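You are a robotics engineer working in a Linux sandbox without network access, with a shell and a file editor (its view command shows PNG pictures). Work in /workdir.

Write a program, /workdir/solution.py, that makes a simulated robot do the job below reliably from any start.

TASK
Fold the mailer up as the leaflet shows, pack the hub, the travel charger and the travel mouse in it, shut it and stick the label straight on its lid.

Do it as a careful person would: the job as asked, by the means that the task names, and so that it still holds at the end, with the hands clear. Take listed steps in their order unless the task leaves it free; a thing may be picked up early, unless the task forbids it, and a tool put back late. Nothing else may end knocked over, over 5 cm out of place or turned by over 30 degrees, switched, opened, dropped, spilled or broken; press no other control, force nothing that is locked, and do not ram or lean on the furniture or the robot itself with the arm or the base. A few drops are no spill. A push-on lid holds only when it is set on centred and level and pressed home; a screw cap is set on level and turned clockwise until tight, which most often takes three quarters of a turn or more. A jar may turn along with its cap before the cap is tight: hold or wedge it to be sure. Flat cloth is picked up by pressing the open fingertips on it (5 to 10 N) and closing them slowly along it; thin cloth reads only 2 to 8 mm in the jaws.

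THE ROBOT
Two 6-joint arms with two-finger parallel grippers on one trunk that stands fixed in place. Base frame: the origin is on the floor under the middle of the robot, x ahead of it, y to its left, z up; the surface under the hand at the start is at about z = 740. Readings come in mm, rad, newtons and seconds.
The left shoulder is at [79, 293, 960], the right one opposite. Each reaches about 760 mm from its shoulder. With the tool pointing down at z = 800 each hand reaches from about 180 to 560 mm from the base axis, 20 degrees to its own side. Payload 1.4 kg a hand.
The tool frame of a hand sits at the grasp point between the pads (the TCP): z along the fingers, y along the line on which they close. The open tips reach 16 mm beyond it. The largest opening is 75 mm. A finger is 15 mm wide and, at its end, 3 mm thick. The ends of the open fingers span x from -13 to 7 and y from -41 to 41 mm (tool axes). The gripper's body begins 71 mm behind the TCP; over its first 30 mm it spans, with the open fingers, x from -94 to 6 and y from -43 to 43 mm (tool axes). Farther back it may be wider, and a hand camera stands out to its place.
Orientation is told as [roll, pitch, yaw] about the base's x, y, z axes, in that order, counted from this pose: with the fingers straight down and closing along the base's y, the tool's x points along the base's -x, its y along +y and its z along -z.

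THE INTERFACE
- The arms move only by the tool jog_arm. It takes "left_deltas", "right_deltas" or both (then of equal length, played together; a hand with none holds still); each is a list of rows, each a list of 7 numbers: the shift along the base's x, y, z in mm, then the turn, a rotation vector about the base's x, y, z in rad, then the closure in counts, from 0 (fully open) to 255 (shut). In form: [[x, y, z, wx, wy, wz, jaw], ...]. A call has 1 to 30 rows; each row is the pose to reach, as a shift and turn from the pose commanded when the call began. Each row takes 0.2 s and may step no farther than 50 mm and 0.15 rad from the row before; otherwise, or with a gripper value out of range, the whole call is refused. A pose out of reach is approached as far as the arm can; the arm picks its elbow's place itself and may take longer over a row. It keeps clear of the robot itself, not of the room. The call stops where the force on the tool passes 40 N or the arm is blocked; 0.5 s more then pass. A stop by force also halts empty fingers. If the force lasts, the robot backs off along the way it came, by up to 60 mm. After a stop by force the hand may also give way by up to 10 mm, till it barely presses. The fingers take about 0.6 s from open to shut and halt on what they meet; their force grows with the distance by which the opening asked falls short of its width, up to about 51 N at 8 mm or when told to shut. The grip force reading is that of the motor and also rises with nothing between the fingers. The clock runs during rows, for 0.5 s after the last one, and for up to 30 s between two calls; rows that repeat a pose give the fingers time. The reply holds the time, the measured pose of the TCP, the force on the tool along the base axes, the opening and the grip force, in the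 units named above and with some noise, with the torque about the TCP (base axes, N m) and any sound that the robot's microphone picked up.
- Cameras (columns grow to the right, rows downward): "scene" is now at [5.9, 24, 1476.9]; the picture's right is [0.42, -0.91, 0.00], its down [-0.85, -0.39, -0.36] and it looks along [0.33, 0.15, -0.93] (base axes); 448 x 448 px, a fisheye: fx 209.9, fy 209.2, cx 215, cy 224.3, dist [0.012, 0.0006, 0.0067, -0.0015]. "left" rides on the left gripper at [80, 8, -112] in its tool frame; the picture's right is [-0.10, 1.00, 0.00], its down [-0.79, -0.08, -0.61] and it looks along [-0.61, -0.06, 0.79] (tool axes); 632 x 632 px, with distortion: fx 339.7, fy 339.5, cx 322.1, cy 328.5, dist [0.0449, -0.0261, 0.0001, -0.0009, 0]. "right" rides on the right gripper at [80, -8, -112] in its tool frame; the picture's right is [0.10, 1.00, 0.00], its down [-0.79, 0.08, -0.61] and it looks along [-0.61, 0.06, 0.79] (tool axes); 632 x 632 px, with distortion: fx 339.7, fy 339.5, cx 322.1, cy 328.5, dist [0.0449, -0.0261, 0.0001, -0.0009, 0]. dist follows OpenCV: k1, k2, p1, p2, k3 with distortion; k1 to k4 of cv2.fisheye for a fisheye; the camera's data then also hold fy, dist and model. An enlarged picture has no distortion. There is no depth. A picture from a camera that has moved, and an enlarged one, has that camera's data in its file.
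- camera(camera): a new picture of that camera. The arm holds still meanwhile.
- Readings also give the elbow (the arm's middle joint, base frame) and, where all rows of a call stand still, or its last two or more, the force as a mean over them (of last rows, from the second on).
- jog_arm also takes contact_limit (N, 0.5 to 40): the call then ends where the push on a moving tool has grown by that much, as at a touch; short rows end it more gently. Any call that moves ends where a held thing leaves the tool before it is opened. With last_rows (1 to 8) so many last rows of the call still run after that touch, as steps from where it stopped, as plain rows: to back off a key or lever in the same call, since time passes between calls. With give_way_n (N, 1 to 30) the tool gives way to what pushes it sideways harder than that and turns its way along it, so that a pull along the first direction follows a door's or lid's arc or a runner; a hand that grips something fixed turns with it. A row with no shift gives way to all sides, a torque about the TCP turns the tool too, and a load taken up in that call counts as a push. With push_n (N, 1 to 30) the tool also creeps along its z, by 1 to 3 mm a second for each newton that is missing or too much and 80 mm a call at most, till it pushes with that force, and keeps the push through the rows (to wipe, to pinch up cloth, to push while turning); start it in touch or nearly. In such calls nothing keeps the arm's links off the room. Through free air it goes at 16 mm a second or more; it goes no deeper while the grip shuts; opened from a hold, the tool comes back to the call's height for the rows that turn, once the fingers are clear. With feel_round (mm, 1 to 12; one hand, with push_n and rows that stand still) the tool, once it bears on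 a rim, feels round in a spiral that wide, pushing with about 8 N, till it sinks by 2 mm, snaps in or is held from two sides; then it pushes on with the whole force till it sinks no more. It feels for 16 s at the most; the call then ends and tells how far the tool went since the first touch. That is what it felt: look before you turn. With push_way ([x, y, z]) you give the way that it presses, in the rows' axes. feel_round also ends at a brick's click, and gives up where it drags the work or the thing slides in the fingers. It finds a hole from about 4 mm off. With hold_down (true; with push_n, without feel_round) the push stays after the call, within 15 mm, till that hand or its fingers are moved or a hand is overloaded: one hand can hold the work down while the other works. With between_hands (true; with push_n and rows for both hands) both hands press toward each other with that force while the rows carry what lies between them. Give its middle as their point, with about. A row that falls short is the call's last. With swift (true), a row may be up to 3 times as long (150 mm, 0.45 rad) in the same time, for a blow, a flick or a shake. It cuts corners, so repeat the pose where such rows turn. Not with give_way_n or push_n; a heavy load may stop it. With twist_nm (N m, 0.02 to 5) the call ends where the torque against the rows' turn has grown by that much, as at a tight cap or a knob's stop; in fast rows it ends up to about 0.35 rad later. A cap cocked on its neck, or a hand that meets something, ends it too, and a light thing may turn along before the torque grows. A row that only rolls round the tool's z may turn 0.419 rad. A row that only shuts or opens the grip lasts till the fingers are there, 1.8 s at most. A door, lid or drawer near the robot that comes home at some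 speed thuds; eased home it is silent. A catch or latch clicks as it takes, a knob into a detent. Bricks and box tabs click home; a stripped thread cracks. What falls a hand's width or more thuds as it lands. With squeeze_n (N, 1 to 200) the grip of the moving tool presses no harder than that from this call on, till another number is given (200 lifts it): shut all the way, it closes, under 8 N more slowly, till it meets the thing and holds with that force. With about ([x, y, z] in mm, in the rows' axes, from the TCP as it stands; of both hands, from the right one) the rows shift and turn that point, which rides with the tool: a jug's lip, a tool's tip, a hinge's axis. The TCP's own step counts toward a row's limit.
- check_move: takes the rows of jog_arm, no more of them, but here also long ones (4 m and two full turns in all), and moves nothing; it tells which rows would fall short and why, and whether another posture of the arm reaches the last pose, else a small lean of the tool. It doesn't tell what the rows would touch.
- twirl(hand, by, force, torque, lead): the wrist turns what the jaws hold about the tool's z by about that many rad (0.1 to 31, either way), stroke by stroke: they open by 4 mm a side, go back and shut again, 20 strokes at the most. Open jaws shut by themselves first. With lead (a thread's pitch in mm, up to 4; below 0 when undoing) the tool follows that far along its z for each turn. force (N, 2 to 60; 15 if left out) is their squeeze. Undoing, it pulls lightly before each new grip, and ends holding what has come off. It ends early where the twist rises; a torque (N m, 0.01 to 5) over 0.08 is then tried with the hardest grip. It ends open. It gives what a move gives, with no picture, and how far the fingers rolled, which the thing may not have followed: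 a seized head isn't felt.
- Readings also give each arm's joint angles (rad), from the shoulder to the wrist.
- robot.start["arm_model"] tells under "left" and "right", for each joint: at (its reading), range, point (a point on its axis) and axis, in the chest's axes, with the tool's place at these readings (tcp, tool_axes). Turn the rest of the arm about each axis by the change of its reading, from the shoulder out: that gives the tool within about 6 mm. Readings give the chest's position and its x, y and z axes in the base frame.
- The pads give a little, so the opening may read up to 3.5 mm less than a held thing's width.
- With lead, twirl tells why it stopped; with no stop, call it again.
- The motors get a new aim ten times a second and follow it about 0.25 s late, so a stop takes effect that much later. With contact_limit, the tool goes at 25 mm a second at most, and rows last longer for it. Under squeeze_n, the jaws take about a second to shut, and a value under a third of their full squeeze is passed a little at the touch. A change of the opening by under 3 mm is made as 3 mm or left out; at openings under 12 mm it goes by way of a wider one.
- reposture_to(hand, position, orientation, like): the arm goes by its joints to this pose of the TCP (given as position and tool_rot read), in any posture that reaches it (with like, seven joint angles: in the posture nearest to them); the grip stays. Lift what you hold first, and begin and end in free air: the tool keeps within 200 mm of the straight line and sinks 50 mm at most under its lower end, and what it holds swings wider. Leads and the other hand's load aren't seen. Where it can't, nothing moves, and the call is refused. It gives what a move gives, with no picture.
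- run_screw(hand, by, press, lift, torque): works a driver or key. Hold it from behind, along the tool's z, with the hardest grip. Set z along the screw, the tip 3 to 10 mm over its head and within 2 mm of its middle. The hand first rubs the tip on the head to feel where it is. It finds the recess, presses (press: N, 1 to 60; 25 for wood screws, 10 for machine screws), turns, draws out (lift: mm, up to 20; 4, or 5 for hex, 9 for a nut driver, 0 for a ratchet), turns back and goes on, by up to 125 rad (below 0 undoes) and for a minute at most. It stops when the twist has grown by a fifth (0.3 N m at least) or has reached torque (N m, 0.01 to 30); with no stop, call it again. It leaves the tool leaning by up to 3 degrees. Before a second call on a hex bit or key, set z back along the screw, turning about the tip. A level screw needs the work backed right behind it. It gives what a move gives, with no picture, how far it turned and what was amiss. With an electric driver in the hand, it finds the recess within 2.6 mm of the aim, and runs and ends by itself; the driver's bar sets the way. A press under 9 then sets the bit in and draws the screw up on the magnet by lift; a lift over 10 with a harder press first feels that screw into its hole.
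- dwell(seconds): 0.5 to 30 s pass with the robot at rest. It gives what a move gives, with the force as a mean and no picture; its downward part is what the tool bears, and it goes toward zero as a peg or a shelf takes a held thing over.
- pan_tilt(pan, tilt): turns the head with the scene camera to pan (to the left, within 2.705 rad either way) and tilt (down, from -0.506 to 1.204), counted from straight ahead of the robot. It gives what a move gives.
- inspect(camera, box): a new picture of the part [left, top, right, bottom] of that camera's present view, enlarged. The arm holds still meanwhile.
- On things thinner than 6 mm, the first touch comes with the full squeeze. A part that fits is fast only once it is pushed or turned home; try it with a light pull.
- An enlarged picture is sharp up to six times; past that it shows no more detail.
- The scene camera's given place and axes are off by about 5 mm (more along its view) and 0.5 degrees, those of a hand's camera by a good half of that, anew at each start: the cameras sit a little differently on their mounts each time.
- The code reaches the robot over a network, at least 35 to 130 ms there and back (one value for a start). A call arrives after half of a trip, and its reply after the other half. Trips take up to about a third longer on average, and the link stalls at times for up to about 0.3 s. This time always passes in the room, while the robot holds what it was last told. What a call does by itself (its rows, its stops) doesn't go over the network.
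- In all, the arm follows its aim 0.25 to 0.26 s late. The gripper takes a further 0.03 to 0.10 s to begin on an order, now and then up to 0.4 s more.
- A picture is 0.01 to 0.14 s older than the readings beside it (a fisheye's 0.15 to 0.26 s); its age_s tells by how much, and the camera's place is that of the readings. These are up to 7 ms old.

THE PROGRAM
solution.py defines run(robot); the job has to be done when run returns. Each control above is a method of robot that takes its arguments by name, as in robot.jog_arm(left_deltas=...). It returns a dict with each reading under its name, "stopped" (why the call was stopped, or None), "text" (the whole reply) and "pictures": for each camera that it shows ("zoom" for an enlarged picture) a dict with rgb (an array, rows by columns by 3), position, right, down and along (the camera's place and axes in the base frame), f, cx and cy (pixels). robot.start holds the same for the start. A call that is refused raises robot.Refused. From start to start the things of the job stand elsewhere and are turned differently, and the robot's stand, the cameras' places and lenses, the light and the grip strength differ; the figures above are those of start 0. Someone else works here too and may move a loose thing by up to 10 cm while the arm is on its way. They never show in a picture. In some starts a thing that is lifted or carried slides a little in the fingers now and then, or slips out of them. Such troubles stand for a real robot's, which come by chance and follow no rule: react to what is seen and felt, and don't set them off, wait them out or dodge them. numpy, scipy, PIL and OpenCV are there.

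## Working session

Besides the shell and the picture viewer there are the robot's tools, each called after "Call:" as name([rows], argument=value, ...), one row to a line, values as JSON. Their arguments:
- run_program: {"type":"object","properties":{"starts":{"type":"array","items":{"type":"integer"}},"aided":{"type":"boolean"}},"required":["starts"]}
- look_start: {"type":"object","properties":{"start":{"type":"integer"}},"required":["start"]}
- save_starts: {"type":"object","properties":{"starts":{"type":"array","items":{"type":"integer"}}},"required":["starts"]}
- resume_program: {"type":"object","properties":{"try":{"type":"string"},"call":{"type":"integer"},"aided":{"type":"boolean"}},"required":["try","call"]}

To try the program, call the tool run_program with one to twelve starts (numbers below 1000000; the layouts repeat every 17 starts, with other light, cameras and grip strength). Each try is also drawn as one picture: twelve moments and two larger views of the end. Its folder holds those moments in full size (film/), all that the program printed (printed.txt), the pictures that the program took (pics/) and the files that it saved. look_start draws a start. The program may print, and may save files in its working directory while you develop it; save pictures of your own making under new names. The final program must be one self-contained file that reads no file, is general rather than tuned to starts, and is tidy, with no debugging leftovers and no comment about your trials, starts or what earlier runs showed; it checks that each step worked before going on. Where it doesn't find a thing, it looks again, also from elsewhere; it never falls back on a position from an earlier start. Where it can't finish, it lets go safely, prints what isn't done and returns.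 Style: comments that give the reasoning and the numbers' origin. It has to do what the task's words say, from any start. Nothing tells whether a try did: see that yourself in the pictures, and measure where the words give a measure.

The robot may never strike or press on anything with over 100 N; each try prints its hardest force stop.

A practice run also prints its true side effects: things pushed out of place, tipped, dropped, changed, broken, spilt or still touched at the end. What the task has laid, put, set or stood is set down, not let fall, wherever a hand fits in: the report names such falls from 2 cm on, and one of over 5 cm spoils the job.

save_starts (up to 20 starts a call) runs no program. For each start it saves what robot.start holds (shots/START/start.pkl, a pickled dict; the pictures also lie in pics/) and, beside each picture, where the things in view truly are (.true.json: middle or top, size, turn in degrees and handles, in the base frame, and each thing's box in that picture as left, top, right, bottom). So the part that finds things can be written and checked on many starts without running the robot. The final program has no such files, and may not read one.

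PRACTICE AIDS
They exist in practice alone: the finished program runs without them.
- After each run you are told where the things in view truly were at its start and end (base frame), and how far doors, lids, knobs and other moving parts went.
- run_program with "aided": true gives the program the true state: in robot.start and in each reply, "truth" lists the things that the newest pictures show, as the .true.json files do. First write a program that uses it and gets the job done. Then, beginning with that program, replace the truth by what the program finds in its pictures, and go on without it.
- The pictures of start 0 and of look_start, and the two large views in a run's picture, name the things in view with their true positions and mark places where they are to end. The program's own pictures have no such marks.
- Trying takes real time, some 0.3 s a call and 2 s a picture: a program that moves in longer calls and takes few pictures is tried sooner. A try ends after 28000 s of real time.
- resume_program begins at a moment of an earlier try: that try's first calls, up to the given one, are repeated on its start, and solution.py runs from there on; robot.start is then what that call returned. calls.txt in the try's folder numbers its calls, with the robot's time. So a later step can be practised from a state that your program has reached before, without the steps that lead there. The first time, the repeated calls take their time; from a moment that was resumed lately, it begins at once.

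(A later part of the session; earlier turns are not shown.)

```bash
cd /workdir && cat src/e_pack.py src/f_fold.py
```

```text
# ---------------------------------------------------------------- the goods

# For each thing: the hand that packs it, its place (x, y, heading) in the box, where it passes the rim,
# the hand's lean along it, and its roll. Lean and roll keep the hand's body off the upright lid. Each
# is led in clear of the walls and then against one, which leaves the most room for the next.
BERTHS = {
    "hub": (LEFT, (33, -42, -90), (12, -26), 22, 18),
    "travel charger": (RIGHT, (-23, -43, 0), (-10, -40), 25, 0),
    "travel mouse": (LEFT, (0, 46, 0), (0, 42), 32, 0)}
GRIP_HEIGHT = 3.0                   # of the fingers' lowest corner over what a thing lies on


def grasp(name, place, lean, skew=0.0, roll=0.0):
    """The pose of a hand that holds a thing across its width, leant along it and rolled about it."""
    height = GRIP_HEIGHT + 6 * sin(lean) + (LOOKS[name][1] + 16) / 2 * abs(sin(roll))
    return on_table(*place) @ pose([0, 0, height], about(UP, skew) @ about([1, 0, 0], roll) @ hand(0, lean))


def above(target):
    """From here the hand's camera sees a thing between the open fingers."""
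    return pose(25 * UP) @ target @ pose([0, 0, -45])


class Packer(Mover):
    def heights_but(self, name):
        """The map of heights with the other goods in it, a little widened."""
        heights = self.heights
        for other in set(GOODS) & set(self.things) - {name}:
            heights = np.maximum(heights, (GOODS_HEIGHT + 5) * patch(footprint(other, self.things[other])))
        return cv2.dilate(heights, disc(4))

    def choose_grasp(self, name, place, packing):
        """(cost, arm, the thing's place with the heading that the hand takes, lean, skew, roll)."""
        heights, best = self.heights_but(name), (np.inf,)
        if packing:
            ways = [(0, BERTHS[name][0], BERTHS[name][3], 0, 0)]
        else:
            # Far things can only be taken askew or rolled; they then turn as the jaws shut.
            skews = (0, 20, -20, 35, -35) if name == "hub" else (0, 15, -15)
            ways = sorted((abs(lean - 20) / 5 + abs(skew) / 2 + abs(roll) + 60 * (side != BERTHS[name][0]), side, lean, skew, roll)
                          for side in SIDES for lean in (0, 20, 40) for skew in skews for roll in (0, 10, -10))
        for cost, side, *way in ways:
            for flip in (0, 180) if cost < best[0] else ():
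                arm, turned = self.arms[side], place + [0, 0, flip]
                target = grasp(name, turned, *way)
                total = cost + 25 * (hindrance(arm, target, LOOKS[name][1] + 20, heights) + hindrance(arm, above(target), 75, heights))
                if total < best[0]:
                    best = (total, arm, turned, *way)
        return best

    def sight(self, arm, name):
        """Look at a thing with the hand's camera. Returns how far it is from where it was thought to be."""
        picture, place = self.look_from(arm), self.things[name]
        around = footprint(name, place, 22)
        around = np.c_[np.concatenate(np.linspace(around, np.roll(around, 1, 0), 8)), np.full(32, TABLE_Z)]
        seen = picture.sample(colours(picture), around)
        seen = seen[seen[:, 0] > np.nanpercentile(seen[:, 0], 80) - 0.4]        # without the dark fingers
        ground = np.r_[np.median(seen[:, 0]), np.percentile(seen[:, 1:], 30, axis=0)]
        score, found = find_thing(picture, ground, LOOKS[name], place[:2] + np.mgrid[-12:13:4, -12:13:4].reshape(2, -1).T)
        trace(self, "sight", picture, name, score, None if found is None else found - place)
        if score < LIKELY:
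            return np.inf
        self.things[name] = found
        return np.linalg.norm(found[:2] - place[:2])

    def holds(self, arm, name):
        return -8 < arm.gap - LOOKS[name][1] < 8

    def pick(self, name, packing):
        """Take a thing up. Returns the hand and its lean, or None if that didn't work."""
        cost, *choice = self.choose_grasp(name, self.things[name], packing)
        if cost == np.inf:
            raise Stuck(f"the {name} is out of reach")
        arm, place, lean, skew, roll = choice
        target = grasp(name, place, lean, skew, roll)
        self.rise(arm)
        self.play({arm: arm.swing(arm.solve(pose(35 * UP) @ above(target), arm.posture(above(target)))[0], FULL_OPENING)})
        self.move(arm, [above(target)] * 2)
        self.settle(arm)
        if self.sight(arm, name) > 20:
            return None
        place = np.r_[self.things[name][:2], place[2] + wrap(self.things[name][2] - place[2], 180)]
        target = grasp(name, place, lean, skew, roll)
        self.move(arm, [pose(30 * UP) @ target, target], 70, opening=min(FULL_OPENING, LOOKS[name][1] + 18 + abs(skew) / 2))
        self.move(arm, [target] * 6, opening=0, squeeze_n=25)
        trace(self, "gripped", arm)
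        if self.holds(arm, name):
            self.move(arm, [pose(12 * UP) @ target, pose(25 * UP) @ target @ pose([0, 0, -25])], 70)
        if self.holds(arm, name):
            return arm, lean
        self.release(arm, FULL_OPENING, above(target))
        return None

    def release(self, arm, opening, *away):
        self.move(arm, [arm.aim] * 3, opening=min(opening, FULL_OPENING), squeeze_n=200)
        self.move(arm, away, 100)

    def set_aside(self, name, needed):
        """Put a thing down outside the cells needed, turned so that it can be taken for packing."""
        for _ in range(4):
            place = self.things[name]
            if not np.any(needed & patch(footprint(name, place))) and self.choose_grasp(name, place, True)[0] < 30:
                return
            held = self.pick(name, False)
            if held:
                arm, lean = held
                self.things[name] = self.free_spot(name, arm, lean, needed)
                target = grasp(name, self.things[name], lean)
                self.bring(arm, target)
                self.move(arm, [pose(10 * UP) @ target, target], 70)
                self.release(arm, LOOKS[name][1] + 16, pose(30 * UP) @ target)
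            self.seek(name)
            if held and np.linalg.norm(self.things[name][:2] - target[:2, 3]) < 15 and arm.side == BERTHS[name][0]:
                return

    def bring(self, arm, target):
        """Carry a thing to above a pose, no higher than what stands on the way asks for."""
        low = [arm.tip_at(step[0])[:3, 3] for step in arm.swing(arm.posture(pose(45 * UP) @ target))]
        height = max(45, 5 + cv2.dilate(self.heights, disc(50))[cells(low[2:-2] or low)].max())
        self.rise(arm, height=height + GRIP_HEIGHT)
        self.play({arm: arm.swing(arm.solve(pose(height * UP) @ target, arm.posture(pose(45 * UP) @ target))[0])})

    def free_spot(self, name, arm, lean, needed):
        packer, heights = self.arms[BERTHS[name][0]], self.heights_but(name)
        spots = self.spots[0][::5]
        out = spots - packer.points[0, :2]
        places = np.concatenate([np.c_[spots, bearing(out.T) + turned] for turned in (0, 40, -40)])
        corners = placed(places, spread([np.repeat(LOOKS[name][:2], 2) * [-0.5, 0.5, -0.5, 0.5]]))
        room = np.min([distances(needed)[cells(corners)] - 12, distances(heights)[cells(corners)] - 30,
                       corners[..., 0] - self.edge - 25], axis=(0, 2))
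        cost = np.linalg.norm(places[:, :2] - self.things[name][:2], axis=1) + 20 * np.maximum(0, -room)
        reach = np.linalg.norm(places[:, :2] - arm.points[0, :2], axis=1)
        for place in places[np.argsort(cost + 1000 * (reach > 530))]:
            target = grasp(name, place, lean)
            if self.choose_grasp(name, place, True)[0] == 0 and not any(
                    hindrance(arm, at, FULL_OPENING, heights) for at in (target, pose(45 * UP) @ target)):
                return place
        raise Stuck(f"there is no room to put the {name} aside")

    def pack(self, name):
        _, berth, entry, lean, roll = BERTHS[name]
        width = LOOKS[name][1]
        for _ in range(4):
            self.set_aside(name, patch(placed(self.place, rectangle(-110, 110, -170, 170))))
            self.park(*self.arms.values())
            self.survey("lid")
            held = self.pick(name, True)
            if held:
                arm = held[0]

                def at(x, y, z):
                    tilted = pose([x, y, CARD + z + width / 2 * sin(roll)], about(UP, berth[2]) @ about([1, 0, 0], roll))
                    return self.box @ tilted @ invert(on_table(0, 0, 0)) @ grasp(name, (0, 0, 0), lean)
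                self.bring(arm, at(0, arm.side * 230, -CARD))
                self.move(arm, [at(0, arm.side * 200, 70), at(-20, arm.side * 150, 70), at(-20, entry[1], 70), at(*entry, 62)], 120)
                self.settle(arm)
                trace(self, "over", arm)
                if self.holds(arm, name):
                    self.move(arm, [at(*entry, 40), at(*berth[:2], 26), at(*berth[:2], 0)], 40)
                    trace(self, "down", arm)
                    self.release(arm, arm.gap + 9, at(*berth[:2], 26), at(*entry, 60), at(-20, entry[1], 90))
                self.stand_by(arm)
            self.seek(name)
            if np.all(abs(carry(invert(self.box), [*self.things[name][:2], TABLE_Z])[:2]) < [FLOOR_X - 12, FLOOR_Y - 25]):
                return
        raise Stuck(f"the {name} doesn't get into the box")


def folded(panel, point, folds, flat="floor"):
    """Where the folds put a point of the flat blank while one panel stays on the table."""
    frames = panel_frames(np.eye(4), folds)
    return carry(invert(frames[flat]) @ frames[panel], point)


def hook(edge, way, tilt, depth, lean, opening):
    """The step that puts the outer fingertip a depth past the edge of a panel which stands at a tilt."""
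    slant = min(lean, 90 - tilt)        # the pad bears on the edge, or the tip on the face
    return edge - depth * (way * sin(slant) + UP * cos(slant)), lean, opening


def across(way, tilt, force):
    """A force square to a tilted panel, folding it further."""
    return force * (UP * cos(tilt) - way * sin(tilt))


HOOK = np.array([[-FLOOR_X - WALL, -88.0]])      # where the flat blank's front edge is first lifted


class Folder(Packer):
    def deflection(self, arm, way):
        """How far a hand is pressed off its aim, along a direction of the mailer."""
        return (arm.tip - arm.aim)[:3, 3] @ self.box[:3, :3] @ way

    def lead(self, arm, way, axes, steps, speed=70.0, push=(0, 0, 0), **options):
        """Lead the fingertip that is outermost along a way through steps (place, lean against the way, opening)."""
        pad = np.array([0, np.sign(axes[:, 1] @ way) / 2, 0])
        poses = [self.spot(place, about(np.cross(UP, way), lean) @ axes, opening * pad) for place, lean, opening in steps]
        return self.move(arm, poses, speed, np.asarray(push, float) @ self.box[:3, :3].T, [step[2] for step in steps], **options)

    def stroke(self, arm, steps, speed=100.0, push=(0, 0, 0)):
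        """Lead the shut fingers' ends through steps (place, axes)."""
        return self.move(arm, [self.spot(*step) for step in steps], speed, np.asarray(push, float) @ self.box[:3, :3].T, 0)

    def prise(self):
        """Lift the front edge where it overhangs the table, till the back crease keeps a bend."""
        arm, holder, out = self.arms[RIGHT], self.arms[LEFT], PANELS["front"][2]
        axes = hand(90, -wrap(self.place[2]) * 2 / 3, -90)

        def edge(back, gap=0.0):
            return folded("front", [HOOK[0, 0] - gap, HOOK[0, 1], 0], {"back": back}, "back")
        self.stand_by(holder, arm)
        self.hold(holder, (88, 10), about(UP, -self.place[2]) @ hand(-40, 40, -75))
        # The more the finger leans under the card the better, but the hand has to clear the robot's plate.
        self.lead(arm, out, hand(90), [(edge(0, -40) + 90 * UP, 6, 75)], 150)
        self.lead(arm, out, axes, [(edge(0, -25) + 12 * UP, 6, 75)], 150)
        self.settle(arm)
        for lean in (22, 18, 14, 11, 8, 6):
            depth = min(9, 75 * sin(lean) - CARD - 1)
            steps = [(edge(0, 4) + 8 * UP, lean, 75), (edge(0, 4) - depth * UP, lean, 75)]
            rows = [arm.row(arm.asked(arm.solve(at, arm.goal)[0], np.zeros(3)), 75) for at in self.fingers(out, axes, steps)]
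            if "short" not in self.robot.check_move(right_deltas=rows)["text"]:
                break
        self.lead(arm, out, axes, steps, 50)
        trace(self, "under", arm, lean)
        press = -out * np.interp(lean, [6, 22], [3.0, 1.5])
        self.lead(arm, out, axes, [hook(edge(back), out, back, depth + back / 2, lean, 75) for back in (0, 6, 15)], 50, press)
        trace(self, "lifted", arm)
        self.lead(arm, out, hand(90), [hook(edge(back), out, back, 16, max(lean, back - 14), 75) for back in (28, 42)], 70, press / 2)
        self.rest(4)
        trace(self, "prised", arm)
        self.lead(arm, out, hand(90), [hook(edge(24), out, 24, 10, max(lean, 12), 75), (edge(24, 4) + 50 * UP, 6, 75)], 70)
        self.unhold(holder)
        self.park(holder, arm)

    def crease_front(self, arm):
        holder, out, axes = self.arms[-arm.side], PANELS["front"][2], mirrored(arm.side, 90)

        def at(reach, back, front, depth=0.0):
            return folded("front", [-FLOOR_X - reach, arm.side * 40, depth], {"back": back, "front": front}, "back")
        down = hand(0, 22, 0)[:, 2]
        self.stand_by(holder, arm)
        self.hold(holder, (95, holder.side * 30), mirrored(holder.side, 60, 45, 110), height=50)
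        self.lead(arm, out, axes, [(at(WALL + 8, 0, 0) + 70 * UP, 10, 70), (at(WALL + 7, 0, 0) + 5 * UP, 22, 70)], 120)
        trace(self, "under", arm)
        self.lead(arm, out, axes, [(at(WALL - max(0, 6 - back / 7), back, 0) + depth * down, 22, opening) for back, depth, opening in
                                 [(6, 12, 60), (20, 15, 50), (35, 16, 40), (50, 20, 30), (66, 22, 20)]], 90)
        self.lead(arm, out, axes, [(at(35, 66, 0, CARD / 2), 24, 0)] * 3)
        trace(self, "gripped", arm)
        self.lead(arm, out, axes, [(at(35, back, tilt - back, CARD / 2), 90 - tilt, 0) for back, tilt in
                                 [(50, 72), (33, 82), (16, 95), (0, 110)]], 70, np.outer([1, 2, 3, 4], -UP))
        self.lead(arm, out, axes, [(at(reach, 0, front), lean, opening) for reach, front, lean, opening in
                                 [(36, 110, -20, 10), (40, 112, -18, 24), (44, 122, -12, 24), (44, 132, -10, 24), (44, 142, -10, 24)]], 40,
                  [(3, 0, -3), (5, 0, -2.5), (5, 0, -3), (4.5, 0, -4), (4.5, 0, -8)])
        for front, push in [(144, (7, 0, -12)), (147, (9, 0, -18)), (149, (9, 0, -24))]:
            self.lead(arm, out, axes, [(at(44, 0, front), -10, 24)], 40, push)
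            trace(self, "over", arm)
        self.rest(9)
        self.lead(arm, out, axes, [(at(42, 5, 110), 5, 40), (at(35, 10, 60), 18, 75), (at(12, 0, 0) + 4 * UP, 20, 75)])
        trace(self, "free", arm)

    def raise_lid(self, arm):
        holder, out, axes, y = self.arms[-arm.side], PANELS["front"][2], mirrored(arm.side, 90), arm.side * 40
        angles = (10, 25, 40, 55, 68)
        self.lead(arm, out, axes, [hook(folded("floor", [-FLOOR_X, y, 0], {"back": back}, "back"), out, back, 14, 20, 75)
                                 for back in angles], 100, [across(out, back, 1.5) for back in angles])
        self.rest(4)
        trace(self, "cranked", arm)

        def wall(back, front, depth=CARD / 2):
            return folded("front", [-FLOOR_X - 35, y, depth], {"back": back, "front": front}, "back")
        self.lead(arm, out, axes, [hook(folded("floor", [-FLOOR_X, y, 0], {"back": 30}, "back"), out, 30, 10, 15, 75),
                                 (wall(30, 75, -25), -12, 60)], 100)
        self.lead(arm, out, axes, [(wall(30, 74), -14, 0)] * 3)
        trace(self, "gripped", arm)
        self.move(holder, [holder.tip, pose(25 * UP) @ holder.tip, self.spot([60, holder.side * 190, 90], mirrored(holder.side, 60, 25, 90))], 150)
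        self.lead(arm, out, axes, [(wall(15, 80), -5, 0), (wall(0, 85), 5, 0)], 70, [(0, 0, 0), -3 * UP])
        self.hold(holder, (10, holder.side * 195), mirrored(holder.side, 60, 38, 90), height=30)
        self.lead(arm, out, axes, [(wall(0, 85, -15), 5, 30), (wall(0, 85, -15) + 60 * UP, 5, 30)], 120)
        trace(self, "lid up", arm)

    def crease_back(self, arm):
        side, out = arm.side, PANELS["back"][2]

        def step(back, lid, inboard=20.0):
            below = np.interp(back + lid, [0, 60, 90, 110], [25, 17, 8, 3])
            return (folded("tuck", [242, side * (87.3 - inboard), -below], {"back": back, "lid": lid}),
                    mirrored(side, np.interp(back, [50, 110], [-10, 60]), np.interp(back, [80, 140], [50, 30]), np.interp(back, [20, 70], [68, 90])))
        first = step(14, 0, -22)
        self.stroke(arm, [((0, side * 130, 150), mirrored(side, 20, 30, 70)), (first[0] + [-10, side * 25, 80], first[1]), first, step(14, 0)], 170)
        self.stroke(arm, [step(*angles) for angles in [(30, 3), (45, 8), (60, 12), (75, 15), (90, 16)]], 150)
        self.stroke(arm, [step(*angles) for angles in [(107, 17), (124, 18), (139, 18)]], 130, across(out, 140, 1.2))
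        self.rest(8)
        trace(self, "back over", arm)
        self.stroke(arm, [step(*angles) for angles in [(120, 14), (100, 9), (80, 3), (68, 0), (68, 0, -50)]], 170)

    def back_grip(self, side, angle):
        return self.spot(folded("back", [FLOOR_X + 41, side * 78, CARD / 2], {"back": angle}),
                         about([0, 1, 0], 90 - angle) @ mirrored(side, -90, 46, 90))

    def grip_back(self, arm):
        """Take the back wall from the hand's own end, and press the mailer on the table by it."""
        target = self.back_grip(arm.side, 81)
        near = pose(5 * self.box[:3, 0]) @ target
        beside = pose(arm.side * 100 * self.box[:3, 1] + 20 * UP) @ near
        self.move(arm, [pose(40 * UP) @ beside, beside, near], 170, opening=66)
        self.settle(arm)
        self.move(arm, [target] * 4, 80, opening=[36, 0, 0, 0])
        self.move(arm, [self.back_grip(arm.side, 87)], 80, -10 * UP)
        state(self, "back gripped", arm)

    def fold_ear(self, arm, wall):
        side, sign = arm.side, PANELS[wall][2][0]
        ear, axes = (wall + " ear", side), mirrored(side, -70, 33, 60)

        def step(angle, reach=40.0):
            return folded(ear, [sign * (FLOOR_X + 20), side * (EAR_Y + reach), -4], {wall: 86, ear: angle}), axes
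        first = step(-35, 45)[0]
        outside = first + [0, side * 35, 0]
        self.stroke(arm, [(outside + 70 * UP, axes), (outside + 5 * UP, axes), (first, axes)], 170)
        angles = np.array([0, 30, 60, 90, 115, 142])
        self.stroke(arm, [step(angle) for angle in angles], 70, 1.8 * np.c_[-sign * cos(angles), -side * sin(angles), 0 * angles])
        self.rest(6)
        state(self, "ear over", arm)
        self.stroke(arm, [step(100), step(55), (step(55)[0] + [0, side * 30, 70], axes)], 150)

    def right_front(self, arm):
        """Folding an ear leaves the front wall leaning out: push it upright again."""
        side, axes = arm.side, mirrored(arm.side, 0, 25, 60)
        steps = [((-85, side * 70, 100), axes), ((-85, side * 70, 45), axes), ((-56, side * 70, 45), axes)]
        self.stroke(arm, steps, 150, [(0, 0, 0), (0, 0, 0), (2.5, 0, 0)])
        self.rest(3)
        snap(self, "righted");state(self, "", arm)
        self.stroke(arm, steps[1::-1], 100)
        snap(self, "righted")

    def let_go(self, arm, opening=30, away=(0, 0, 55)):
        here = arm.tip
        self.move(arm, [here, here, here, pose(self.box[:3, :3] @ away) @ here], 120, opening=[arm.opening, opening, opening, opening])
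        self.move(arm, [self.spot([-45, arm.side * 210, 110], mirrored(arm.side, 0, 25, 90))], 200)

    def side_steps(self, side, angles):
        steps, out = [], PANELS["outer", side][2]
        for outer in angles:
            give = min(outer / 3, 10)
            folds = {("outer", side): outer, ("rim", side): give, ("inner", side): give}
            steps.append((hook(folded(("inner", side), [-12, side * 222.2, 0], folds), out, outer + 2 * give, 18, 30, 0)[0] + 2 * out, -44, 0))
        return steps

    def raise_side(self, arm, lifted):
        side, holder = arm.side, self.arms[-arm.side]
        out, held, axes = PANELS["outer", side][2], holder.aim, hand(0, 20)
        self.lead(arm, -out, axes, [((-12, side * 246, 100), -44, 0), ((-12, side * 246, 20), -44, 0)], 170)
        self.move(holder, [lifted], 60)
        snap(self, 'lifted')
        self.lead(arm, -out, axes, [((-12, side * 240, 5), -44, 0), ((-12, side * 212, 6), -44, 0)] + self.side_steps(side, [20]), 80)
        self.move(holder, [held, held], 60, [(0, 0, 0), -10 * UP])
        self.lead(arm, -out, axes, self.side_steps(side, [35, 50, 65, 80]), 100)
        snap(self, "raised")

    def roll_side(self, arm):
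        side, axes = arm.side, hand(0, 25)
        out = PANELS["outer", side][2]

        def face(tilt):
            folds = {("outer", side): 90, ("rim", side): tilt / 2 - 45, ("inner", side): tilt / 2 - 45}
            return folded(("inner", side), [-8, side * 207, -1], folds)
        steps = [(120, 44, 40), (140, 43, 60), (160, 40, 60), (185, 30, 56), (210, 14, 48), (228, 0, 40), (238, -12, 38)]
        self.lead(arm, -out, axes, [(face(tilt), -lean, opening) for tilt, lean, opening in steps], 80,
                  [across(out, tilt, 2.5) * [1, tilt < 180, 1] for tilt, _, _ in steps])
        snap(self, "roll", hands=[side]);state(self, "", arm)

    def latch_side(self, arm):
        side, axes = arm.side, hand(0, 25)
        out = PANELS["outer", side][2]

        def pinch(y, z, lean, tight):
            return (-8, side * y, z), lean, (104.6 - y) * cos(lean) + (58 - z) * sin(lean) - tight
        heard = self.lead(arm, -out, axes, [pinch(75, 25, 24, 0)], 70)
        heard += self.lead(arm, -out, axes, [pinch(85, 31, 22, 1)] + [pinch(95, 34, 18, 2)] * 2, 25)
        snap(self, "squeezed", hands=[side]);state(self, "", arm);fine(self, arm.name)
        heard += self.lead(arm, -out, axes, [pinch(95, 28, 33, 2)] * 2, 40, -6 * UP)
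        snap(self, "down", hands=[side]);state(self, "", arm);fine(self, arm.name)
        heard += self.lead(arm, -out, axes, [pinch(82, 29, 30, -6)] * 2 + [((-8, side * 78, 45), 0, 45), ((-8, side * 82, 58), -45, 48)], 100)
        heard += self.lead(arm, -out, axes, [((-8, side * 85, 51), -45, 48)], 30, -7 * UP)
        snap(self, "pressed", hands=[side]);state(self, "", arm);fine(self, arm.name)
        self.lead(arm, -out, axes, [((-8, side * 95, 85), -40, 48)], 120)
        return heard.count("click")

    def front_grip(self, side):
        return self.spot([-FLOOR_X, side * 60, 43], mirrored(side, 90, 52, 90))

    def grip_front(self, arm):
        """Take the front wall near the hand's own end, and press the mailer on the table by it."""
        target = self.front_grip(arm.side)
        self.hop({arm: (pose(35 * UP) @ target, 36)}, 90)
        self.move(arm, [target] * 4, 80, opening=[36, 0, 0, 0])
        self.move(arm, [target], 80, -10 * UP)
        state(self, "front gripped", arm)
```

```bash
cd /workdir && cat src/g_shut.py dev/harness.py dev/aid.py dev/dry.py dev/label_pick.txt dev/label_lay.txt; cat solution.py; cat dev/show.sh
```

```text
def on_lid(panel, point, lid=0.0, fold=0.0):
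    """Where a point of the lid, or of a flap folded on it, is when the tray stands."""
    return folded(panel, point, {panel: fold, "back": 90, "lid": lid})


def square_to(tilt, force):
    """A force on the outer face of a panel that leans forward from upright by a tilt."""
    return -force * np.array([cos(tilt), 0, sin(tilt)])


class Shutter(Folder):
    def both(self, steps, speed=100.0):
        """Lead both hands through steps(side): a list of (pose, push, opening)."""
        plans = {}
        for side, arm in self.arms.items():
            poses, pushes, openings = zip(*steps(side))
            plans[arm] = arm.along(poses, speed, np.array(pushes, float) @ self.box[:3, :3].T, openings)
        return self.play(plans)

    def crease_tuck(self, arm, lid=5.0):
        side = arm.side

        def grip(tilt, lid, short=0.0):
            return self.spot(on_lid("tuck", [243 + short, side * 58, CARD / 2], lid, tilt - lid),
                             about([0, 1, 0], -tilt) @ mirrored(side, 90, 14, 90))
        self.move(arm, [grip(lid, lid, 55), grip(lid, lid)], 170, opening=60)
        self.move(arm, [grip(lid, lid)] * 4, 80, opening=[30, 0, 0, 0])
        snap(self, "gripped");state(self, "", arm)
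        self.move(arm, [grip(*angles) for angles in [(30, 0), (55, -8), (72, -20), (82, -35)]], 130)
        self.rest(5)
        snap(self, "tuck");state(self, "", arm)
        self.move(arm, [grip(66, -18), grip(60, -5), grip(60, -5), grip(60, -5), grip(60, -5, 45)], 170, opening=[0, 0, 30, 30, 30])
        snap(self, "free")

    def fold_wing(self, arm, lid=5.0):
        side = arm.side

        def grip(angle, reach=22.0, opening=0.0, short=0.0):
            turned, tilt = -10 if opening else 90 - angle, lid - angle / 14
            return self.spot(on_lid(("wing", side), [178, side * (WING_Y + reach), CARD / 2], tilt, angle),
                             about([0, 1, 0], -tilt) @ mirrored(side, turned, 49, turned), (0, side * opening / 2, short))
        self.move(arm, [grip(0, short=60), grip(0)], 170, opening=60)
        self.settle(arm)
        self.move(arm, [grip(0)] * 4, 80, opening=[30, 0, 0, 0])
        snap(self, "gripped");state(self, "", arm)
        self.move(arm, [grip(angle) for angle in (25, 50, 75, 100)], 170)
        snap(self, "turned");state(self, "", arm)
        angles = np.array([100, 115, 130, 145])
        self.move(arm, [grip(angle, 36, 26) for angle in angles], 50, 2.8 * np.c_[-cos(angles), -side * sin(angles), 0 * angles] @ self.box[:3, :3].T, 26)
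        self.rest(7)
        snap(self, "wing");state(self, "", arm)
        self.move(arm, [grip(110, 36, 26), grip(70, 36, 26), grip(70, 36, 26, 45)], 150)
        snap(self, "free")

    def tuck_in(self, lid=-10.0):
        arm, backer, out = self.arms[RIGHT], self.arms[LEFT], PANELS["front"][2]
        axes, behind = hand(90, 16, 90), mirrored(LEFT, 0, 58, 98)

        def astride(lid, tuck, above=0.0):
            return on_lid("tuck", [254.5, 0, 0], lid, tuck) + above * UP, max(lid - 40, 3) + above / 3, 43
        self.stroke(backer, [((85, 190, 90), behind), ((85, 20, 35), behind), ((66, -5, 25), behind)], 170)
        self.lead(arm, out, axes, [((20, -140, 220), 12, 43), astride(lid, 64, 28), astride(lid, 64, 12)], 170)
        self.settle(arm, backer)
        snap(self, "above")
        for angles, back in [([(lid + 3, 80), (5, 88), (20, 88), (35, 88), (48, 92)], 0), ([(54, 102), (57, 113), (63, 113), (72, 108)], 2.5)]:
            self.move(backer, [backer.aim], push=-back * self.box[:3, 0])
            self.lead(arm, out, axes, [astride(*pair) for pair in angles], 60, [square_to(lid + tuck, (tuck - 64) / 9) + square_to(lid, 1.8) for lid, tuck in angles])
            snap(self, "led", hands=[RIGHT]);state(self, "", arm, backer)
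        for x, z, lean, push in [(-54, 64, 20, (1.5, 0, -6)), (-60, 64, 8, (0, 0, -7)), (-64, 63, -5, (0, 0, -12))]:
            self.lead(arm, out, axes, [((x, 0, z), lean, 43)], 50, push)
            snap(self, "rolled", hands=[RIGHT]);state(self, "", arm, backer)
        self.rest(9)
        snap(self, "home");state(self, "", *self.arms.values())
        self.unhold(*self.arms.values())
        snap(self, "free")
"""dev only: loads src/*.py, adds checkpoints + logging"""
import glob,os,pickle,time,sys
for f in sorted(glob.glob('/workdir/src/*.py')): exec(compile(open(f).read(),f,'exec'))
np.set_printoptions(precision=1,suppress=True,linewidth=200)
SH={'front wall':'F','back wall':'B','lid':'lid','tuck flap':'tuck','left front ear':'LFe','right front ear':'RFe','left back ear':'LBe','right back ear':'RBe','left outer wall':'Lo','left wall top':'Lt','left inner wall':'Li','right outer wall':'Ro','right wall top':'Rt','right inner wall':'Ri','left lid wing':'Lw','right lid wing':'Rw'}
def log(*a):
    with open('log.txt','a') as f: print(*a,file=f)
class Counted:
    def __init__(s,r,n): s._r=r;s.n=n;s.Refused=r.Refused;s.start=r.start;s.truth=r.start.get('truth');s.t=r.start.get('t');s.calls=[]
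    def __getattr__(s,k):
        def f(**kw):
            r=getattr(s._r,k)(**kw);s.n+=1;s.truth=r.get('truth',s.truth);s.t=r.get('t',s.t)
            for l in r['text'].split('\n'):
                if 'so far' not in l and ('sound' in l or 'heard' in l or 'stop' in l or 'short' in l): log('   #',s.n,l)
            return r
        return f
def truth(job):
    o=[]
    for t in job.robot.truth or []:
        n=t['name']
        if n=='mailer': o.insert(0,'box %d,%d,%d'%tuple(t['centre'])+f" h{wrap(t['yaw']+90):.0f}"+(f" TILT {t['tilt']}" if t['tilt'] else ''))
        elif 'now' in t and n[7:] in SH and abs(t['now'])>.9: o.append(f"{SH[n[7:]]}={t['now']:.0f}")
    if not any(x.startswith('B=') for x in o):
        for t in job.robot.truth or []:
            if t['name'].endswith('back ear') and job.place is not None:
                a=np.array(t['axis'])*(1 if 'left' in t['name'] else -1)@job.box[:3,:3];o.append(f'B~{np.degrees(np.arctan2(a[2],a[0])):.0f}');break
    if not any(x.startswith('F=') for x in o):
        for t in job.robot.truth or []:
            if t['name'].endswith('front ear') and job.place is not None:
                a=np.array(t['axis'])*(1 if 'left' in t['name'] else -1)@job.box[:3,:3];o.append(f'F~{np.degrees(np.arctan2(-a[2],a[0])):.0f}');break
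    return ' '.join(o[:1]+sorted(o[1:]))
def state(job,tag,*arms):
    o=f'[{job.robot.n}] {tag}: '+truth(job)
    for a in arms:
        B=invert(job.box)
        o+=f' | {a.name[0]} off {(B@a.tip)[:3,3]-(B@a.aim)[:3,3]} F {a.force.round().astype(int)} g{a.gap}'
    log(o)
def snap(job,tag,w=230,c=(20,0,20),hands=()):
    p=job.look(carry(job.box,np.array(c)+[[0,w,0],[0,-w,0]]));keep(job,p,tag);tr=list(job.robot.truth or [])
    for s in hands:
        keep(job,job.look_from(job.arms[s]),tag+'_'+job.arms[s].name[0]);tr+=[t for t in job.robot.truth or [] if t['name'] not in [x['name'] for x in tr]]
    job.robot.truth=tr
    state(job,tag);return p
def keep(job,p,tag):
    os.makedirs('snaps',exist_ok=True);n=f'snaps/{job.robot.n:04d}_{tag}'
    cv2.imwrite(n+'.png',p.rgb[...,::-1])
    pickle.dump(dict(data={k:v for k,v in p.data.items() if k!='rgb'},frame=p.frame,truth=job.robot.truth,place=job.place,folds=dict(getattr(job,'folds',{})),arms={s:dict(joints=a.joints,slack=a.slack,errors=a.errors,gap=a.gap,goal=a.goal) for s,a in job.arms.items()}),open(n+'.pkl','wb'))
def ck(job,tag):
    job.rest();r=job.robot;job.robot=None
    os.makedirs('/workdir/ck',exist_ok=True)
    key='%s_%s_%s'%(job.reply['t'],job.reply['left_position'],job.reply['right_position'])
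    pickle.dump((job,r.n),open(f'/workdir/ck/{os.path.basename(os.getcwd())}_{r.n}_t{job.reply["t"]}.pkl','wb'));job.robot=r
    log('CHECKPOINT',tag,os.path.basename(os.getcwd()),r.n)
JOB=[]
def begin(robot,cls):
    r=begin_(robot,cls);JOB[:]=[r[0]];return r
def begin_(robot,cls):
    if robot.start.get('t',1)==0: return cls(Counted(robot,0)),True
    st=os.path.basename(os.getcwd()).split('_')[1]
    c=sorted(glob.glob(f'/workdir/ck/*_{st}_*.pkl'),key=lambda f:(abs(float(f.split('_t')[-1][:-4])-robot.start['t']),-os.path.getmtime(f)))
    job,n=pickle.load(open(c[0],'rb'));job.__class__=cls;job.robot=Counted(robot,n);log('RESUMED',c[0],robot.start['t']);job.note(robot.start)
    return job,False

def tipzoom(job,a,tag,pt=(0,0,0),w=50):
    p=Picture(job.robot.start['pictures'][a.name]) if a.name in job.robot.start.get('pictures',{}) else Picture(pickle.load(open('/workdir/shots/0/start.pkl','rb'))['pictures'][a.name])
    u,v=p.pixels(pt,a.camera_seat())
    keep(job,Picture(job.robot.inspect(camera=a.name,box=[int(u-w),int(v-w),int(u+w),int(v+w)])['pictures']['zoom'],a.tip@a.camera_seat()),tag)

def ang(job,name):
    for t in job.robot.truth or []:
        if t['name']=='mailer '+name: return t['now']
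    return float('nan')
def tplace(job):
    for t in job.robot.truth or []:
        if t['name']=='mailer': return np.array([*t['centre'][:2],wrap(t['yaw']+90)])+getattr(job,'off',np.array([4,-5.4,-.4]))

def safe(f):
    def run(robot):
        try: f(robot)
        except Exception as e:
            import traceback
            log('EXC',repr(e),[(os.path.basename(x.filename)[:3],x.lineno) for x in traceback.extract_tb(e.__traceback__)][1:])
            if JOB: snap(JOB[0],'exc',hands=SIDES);state(JOB[0],'exc',*JOB[0].arms.values());log([(invert(JOB[0].box)@a.tip)[:3,3] for a in JOB[0].arms.values()])
    return run

def zoomat(job,a,tag,pt,w=50):
    """zoom of a hand camera at a point of the mailer's frame"""
    p=Picture(pickle.load(open('/workdir/shots/1/start.pkl','rb'))['pictures'][a.name],a.tip@a.camera_seat())
    u,v=np.clip(p.pixels(carry(job.box,pt)),w,632-w)
    keep(job,Picture(job.robot.inspect(camera=a.name,box=[int(u-w),int(v-w),int(u+w),int(v+w)])['pictures']['zoom'],p.frame),tag)
def fine(job,side='left'):
    a=[ang(job,side+n) for n in(' outer wall',' wall top',' inner wall')];c=np.cumsum(a)
    log('   fine',a,'tab y %.1f z %.1f'%(FLOOR_Y+[57,7,58]@cos(c),1.4+[57,7,58]@sin(c)))
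def thing(job,name):
    for t in job.robot.truth or []:
        if t['name']==name: return np.array([*t['centre'][:2],t['yaw']])+getattr(job,'off',np.array([4,-5.4,-.4]))
def tlog(job,*names):
    log('   ',*[f"{t['name']} {t['centre']} yaw {t['yaw']} tilt {t['tilt']} z{t['foot_top_z']};" for t in job.robot.truth or [] if t['name'] in names])
from harness import *
class Aided(Shutter):
    edge=250.
    def survey(s):
        snap(s,'sv',300,(50,0,20));s.place=tplace(s)
"""kinematic dry run of the job code with clearance checks"""
import harness
from model import *
def links(side,q):
    p=ARMS[side].chain(q)[1]
    return np.array([*np.linspace(p[2],p[3],7),(p[3]+p[4])/2,p[4]]),np.array([36]*6+[42,40,42.])
def arm_gap(qs,gaps):
    C={s:np.vstack([v[::3] for v in clouds(s,ARMS[s].tip_at(qs[s]),gaps[s]).values()]) for s in SIDES};S={s:links(s,qs[s]) for s in SIDES}
    T={s:cKDTree(C[s]) for s in SIDES}
    d=[T[1].query(C[-1])[0].min()]+[(T[-s].query(S[s][0])[0]-S[s][1]).min() for s in SIDES]
    d.append((np.linalg.norm(S[1][0][:,None]-S[-1][0],axis=-1)-S[1][1][:,None]-S[-1][1]).min())
    return min(d)
def make(cls):
    class Dry(cls):
        edge=250.
        def __init__(s,place,folds={}):
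            class R: start=START;n=0;truth=[]
            cls.__init__(s,R());s.place=np.array(place,float);s.folds=dict(folds);s.steps=[]
            for a in s.arms.values(): a.joints=a.goal=a.posture(pose([330,a.side*200,900],hand()))
        def play(s,plans,**o):
            for i in range(max(map(len,plans.values()))):
                for a,p in plans.items(): a.goal,a.push,a.opening=p[min(i,len(p)-1)];a.joints=a.goal;a.gap=a.opening
                s.steps.append(({k:a.goal for k,a in s.arms.items()},{k:a.opening for k,a in s.arms.items()},s.box,dict(s.folds)))
            return 'click'
        def settle(s,*a):pass
        def rest(s,*a):pass
        def survey(s,*a,**k):pass
        def deflection(s,*a): return 10.
        def report(s,tag,skip=(),lim=3):
            m={}
            def put(k,v,i):
                if v<m.get(k,(1e9,))[0]: m[k]=(v,i)
            last={}
            for i,(qs,gaps,box,folds) in enumerate(s.steps):
                put('ARMS',arm_gap(qs,gaps)-40,i);fr=panel_frames(box,folds)
                for k in SIDES:
                    if last.get(k) is qs[k]: continue
                    last[k]=qs[k];t='L' if k>0 else 'R'
                    mm=np.minimum(qs[k]-ARMS[k].low,ARMS[k].high-qs[k]);put(f'{t}j{mm.argmin()+1}',np.degrees(mm.min())-8,i)
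                    w=ARMS[k].chain(qs[k])[1];put(t+'reach',515-np.linalg.norm(w[3]-w[1])-20,i)
                    p=np.vstack(list(clouds(k,ARMS[k].tip_at(qs[k]),gaps[k]).values()))
                    put(t+'PLATE',np.maximum(p[:,0]-158,np.maximum(p[:,2]-855,790-p[:,2])).min()-25,i)
                    put(t+'/table',p[:,2].min()-TABLE_Z,i)
                    for n,F in fr.items():
                        if n not in skip and carry(F,np.r_[PANELS[n][3].mean(0),0])[2]>TABLE_Z+3:
                            d,_,d2,_=pdist(F,n,p);put(f'{t}/{pname(n)}',d.min() if d.min()>-1.2 else d2[d<0].min(),i)
            add={'ARMS':40,'PLATE':25,'reach':20}
            print(tag,f'({len(s.steps)} steps):',' '.join(f"{k}={v+add.get(k.lstrip('LR'),8 if k[1]=='j' else 0):.0f}@{i}" for k,(v,i) in m.items() if v<lim));s.old=s.steps;s.steps=[]
        def pic(s,i,folds=None,**kw):
            qs,gaps,box,f=s.old[i];return draw(box,{**f,**(folds or {})},{k:(ARMS[k].tip_at(qs[k]),gaps[k]) for k in SIDES},text=str(i),**kw)
    return Dry
harness.state=lambda *a:None
harness.snap=lambda *a,**k:None
harness.fine=lambda *a:None
import sys;sys.path.insert(0,'/workdir/dev')
from aid import *
@safe
def run(robot):
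    j,fresh=begin(robot,Aided);L,R=j.arms[LEFT],j.arms[RIGHT]
    j.survey();l=thing(j,'label');F=on_table(*l[:2],l[2]+90)
    def see(t,F=F):
        keep(j,j.look_from(R),t);tlog(j,'label');p=(invert(F)@R.tip)[:3,3];log(t,p,(invert(F)@R.aim)[:3,3],R.force@F[:3,:3],R.gap)
    def at(tilt,r=14,y=41,up=0,fw=0): return F@pose((-15-r*cos(tilt)+fw,y,75+r*sin(tilt)+up),hand(90,90-tilt,0))
    def low(x,z,g): return F@pose((x+g/2*sin(35),41,z+g/2*cos(35)),hand(90,55,0))
    j.move(R,[low(-80,110,26),low(-62,66,26)],150,opening=26);j.settle(R)
    j.move(R,[low(-38,66,26),low(-33,77,20),low(-28,83,6)],40,opening=[26,20,6]);see('at')
    j.move(R,[at(35,15)]*2,opening=0,squeeze_n=7);see('shut')
    ck(j,'pinched')
    for up,fw,y,roll in [(8,2,41,10),(18,5,38,20),(30,8,32,28),(42,10,24,35),(56,12,15,40),(75,12,5,40),(110,10,0,20)]:
        P=invert(F)@at(35,15,y,up,fw)
        j.move(R,[F@pose(P[:3,3],about([1,0,0],roll*.5)@P[:3,:3])],40);see(f'up{up}')
        if np.linalg.norm((R.tip-R.aim)[:3,3])>30: return
    ck(j,'peeled')
    def lay(tilt,z): return j.spot((-15-15*cos(tilt),41-21,58+15*sin(tilt)+z),hand(90,90-tilt,0))
    j.move(R,[lay(35,100)],150);see('over',j.box)
    ck(j,'over')
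import sys;sys.path.insert(0,'/workdir/dev')
from aid import *
@safe
def run(robot):
    j,fresh=begin(robot,Aided);L,R=j.arms[LEFT],j.arms[RIGHT]
    def see(t):
        keep(j,j.look_from(R),t);tlog(j,'label');state(j,t,R)
    def lay(a,tilt=35,roll=0): return j.spot((45.5-60.7*cos(a)-15*cos(tilt),41-21,57.5+60.7*sin(a)+15*sin(tilt)),about([1,0,0],roll)@hand(90,90-tilt,0))
    j.move(R,[pose(15*UP)@lay(49,35,-6)],80);j.settle(R);see('near')
    j.move(R,[lay(45,35,-5),lay(30,35,-2)],30);see('a30')
    j.move(R,[lay(15),lay(2)],30);see('a0')
    ck(j,'laid')
    j.move(R,[pose([0,-6,0])@lay(2)],30);see('side')
    j.move(R,[lay(2)],30)
    ax=mirrored(LEFT,90,25,95)
    j.stroke(L,[((20,120,150),ax),((5,-21,100),ax),((0,-21,66),ax)],150);j.settle(L)
    j.stroke(L,[((0,-21,57),ax)],30,-5*UP);see('pinned')
    j.move(R,[lay(2),lay(2)@pose([0,0,-30])],40,opening=9);see('out')
    j.unhold(L);see('free')
    j.let_go(L,0,(0,50,30));j.let_go(R);snap(j,'sv',120,(0,0,57));tlog(j,'label')
    ck(j,'x')
import sys;sys.path.insert(0,'/workdir/dev')
from aid import *
@safe
def run(robot):
    j,fresh=begin(robot,Aided);L,R=j.arms[LEFT],j.arms[RIGHT];out=PANELS['front'][2]
    for a in (L,R): a.trim=np.zeros(3);a.push=np.zeros(3)
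    j.play({L:L.swing(L.posture(j.spot((60,80,100),hand(-60,45,-90))),0),R:R.swing(R.posture(j.spot((-90,-80,120),hand(90,0))))})
    j.hold(L,(85,10),hand(-60,45,-95),22)
    def at(back,gap=0,y=-40): return folded('front',[-FLOOR_X-WALL-gap,y,0],{'back':back},'back')
    for lean,H,down in [(7,3,2),(7,4.5,2),(7,6,2),(10,3,2),(10,4.5,2),(14,3,2),(14,4.5,2),(5,4.5,2),(7,4.5,4),(7,4.5,1),(7,4.5,2)]:
        j.lead(R,out,hand(90),[(at(0,6)+8*UP,lean,75)],100);j.settle(R)
        j.lead(R,out,hand(90),[(at(0,6),lean,75),(at(0),lean,75),(at(0),lean,75)],30,[(0,0,-down),(H/2,0,-down),(H,0,-down)]);state(j,f'bite {lean} {H} {down}',R)
        j.lead(R,out,hand(90),[(at(b),lean-b,75) for b in(1,9)],40,[(H,0,0),(H,0,0)]);snap(j,'up',hands=[RIGHT]);state(j,'',R)
        j.lead(R,out,hand(90),[(at(2),lean,75)],60,(H/2,0,0))
#!/bin/bash
# show.sh [cols size [glob [run]]]: log + montage of snaps of the newest run; Q=1 hides tray angles
cd /workdir; r=${4:-$(ls -d runs/* | tail -1)}; echo $r; cat $r/log.txt | if [ -n "$Q" ]; then sed -E 's/ ([LR][FB]e|[LR][iot])=[-0-9]+//g'; else cat; fi | tr -s ' '; python3 dev/mont.py ${1:-4} ${2:-380} $r/snaps/${3:-*}.png; date
```

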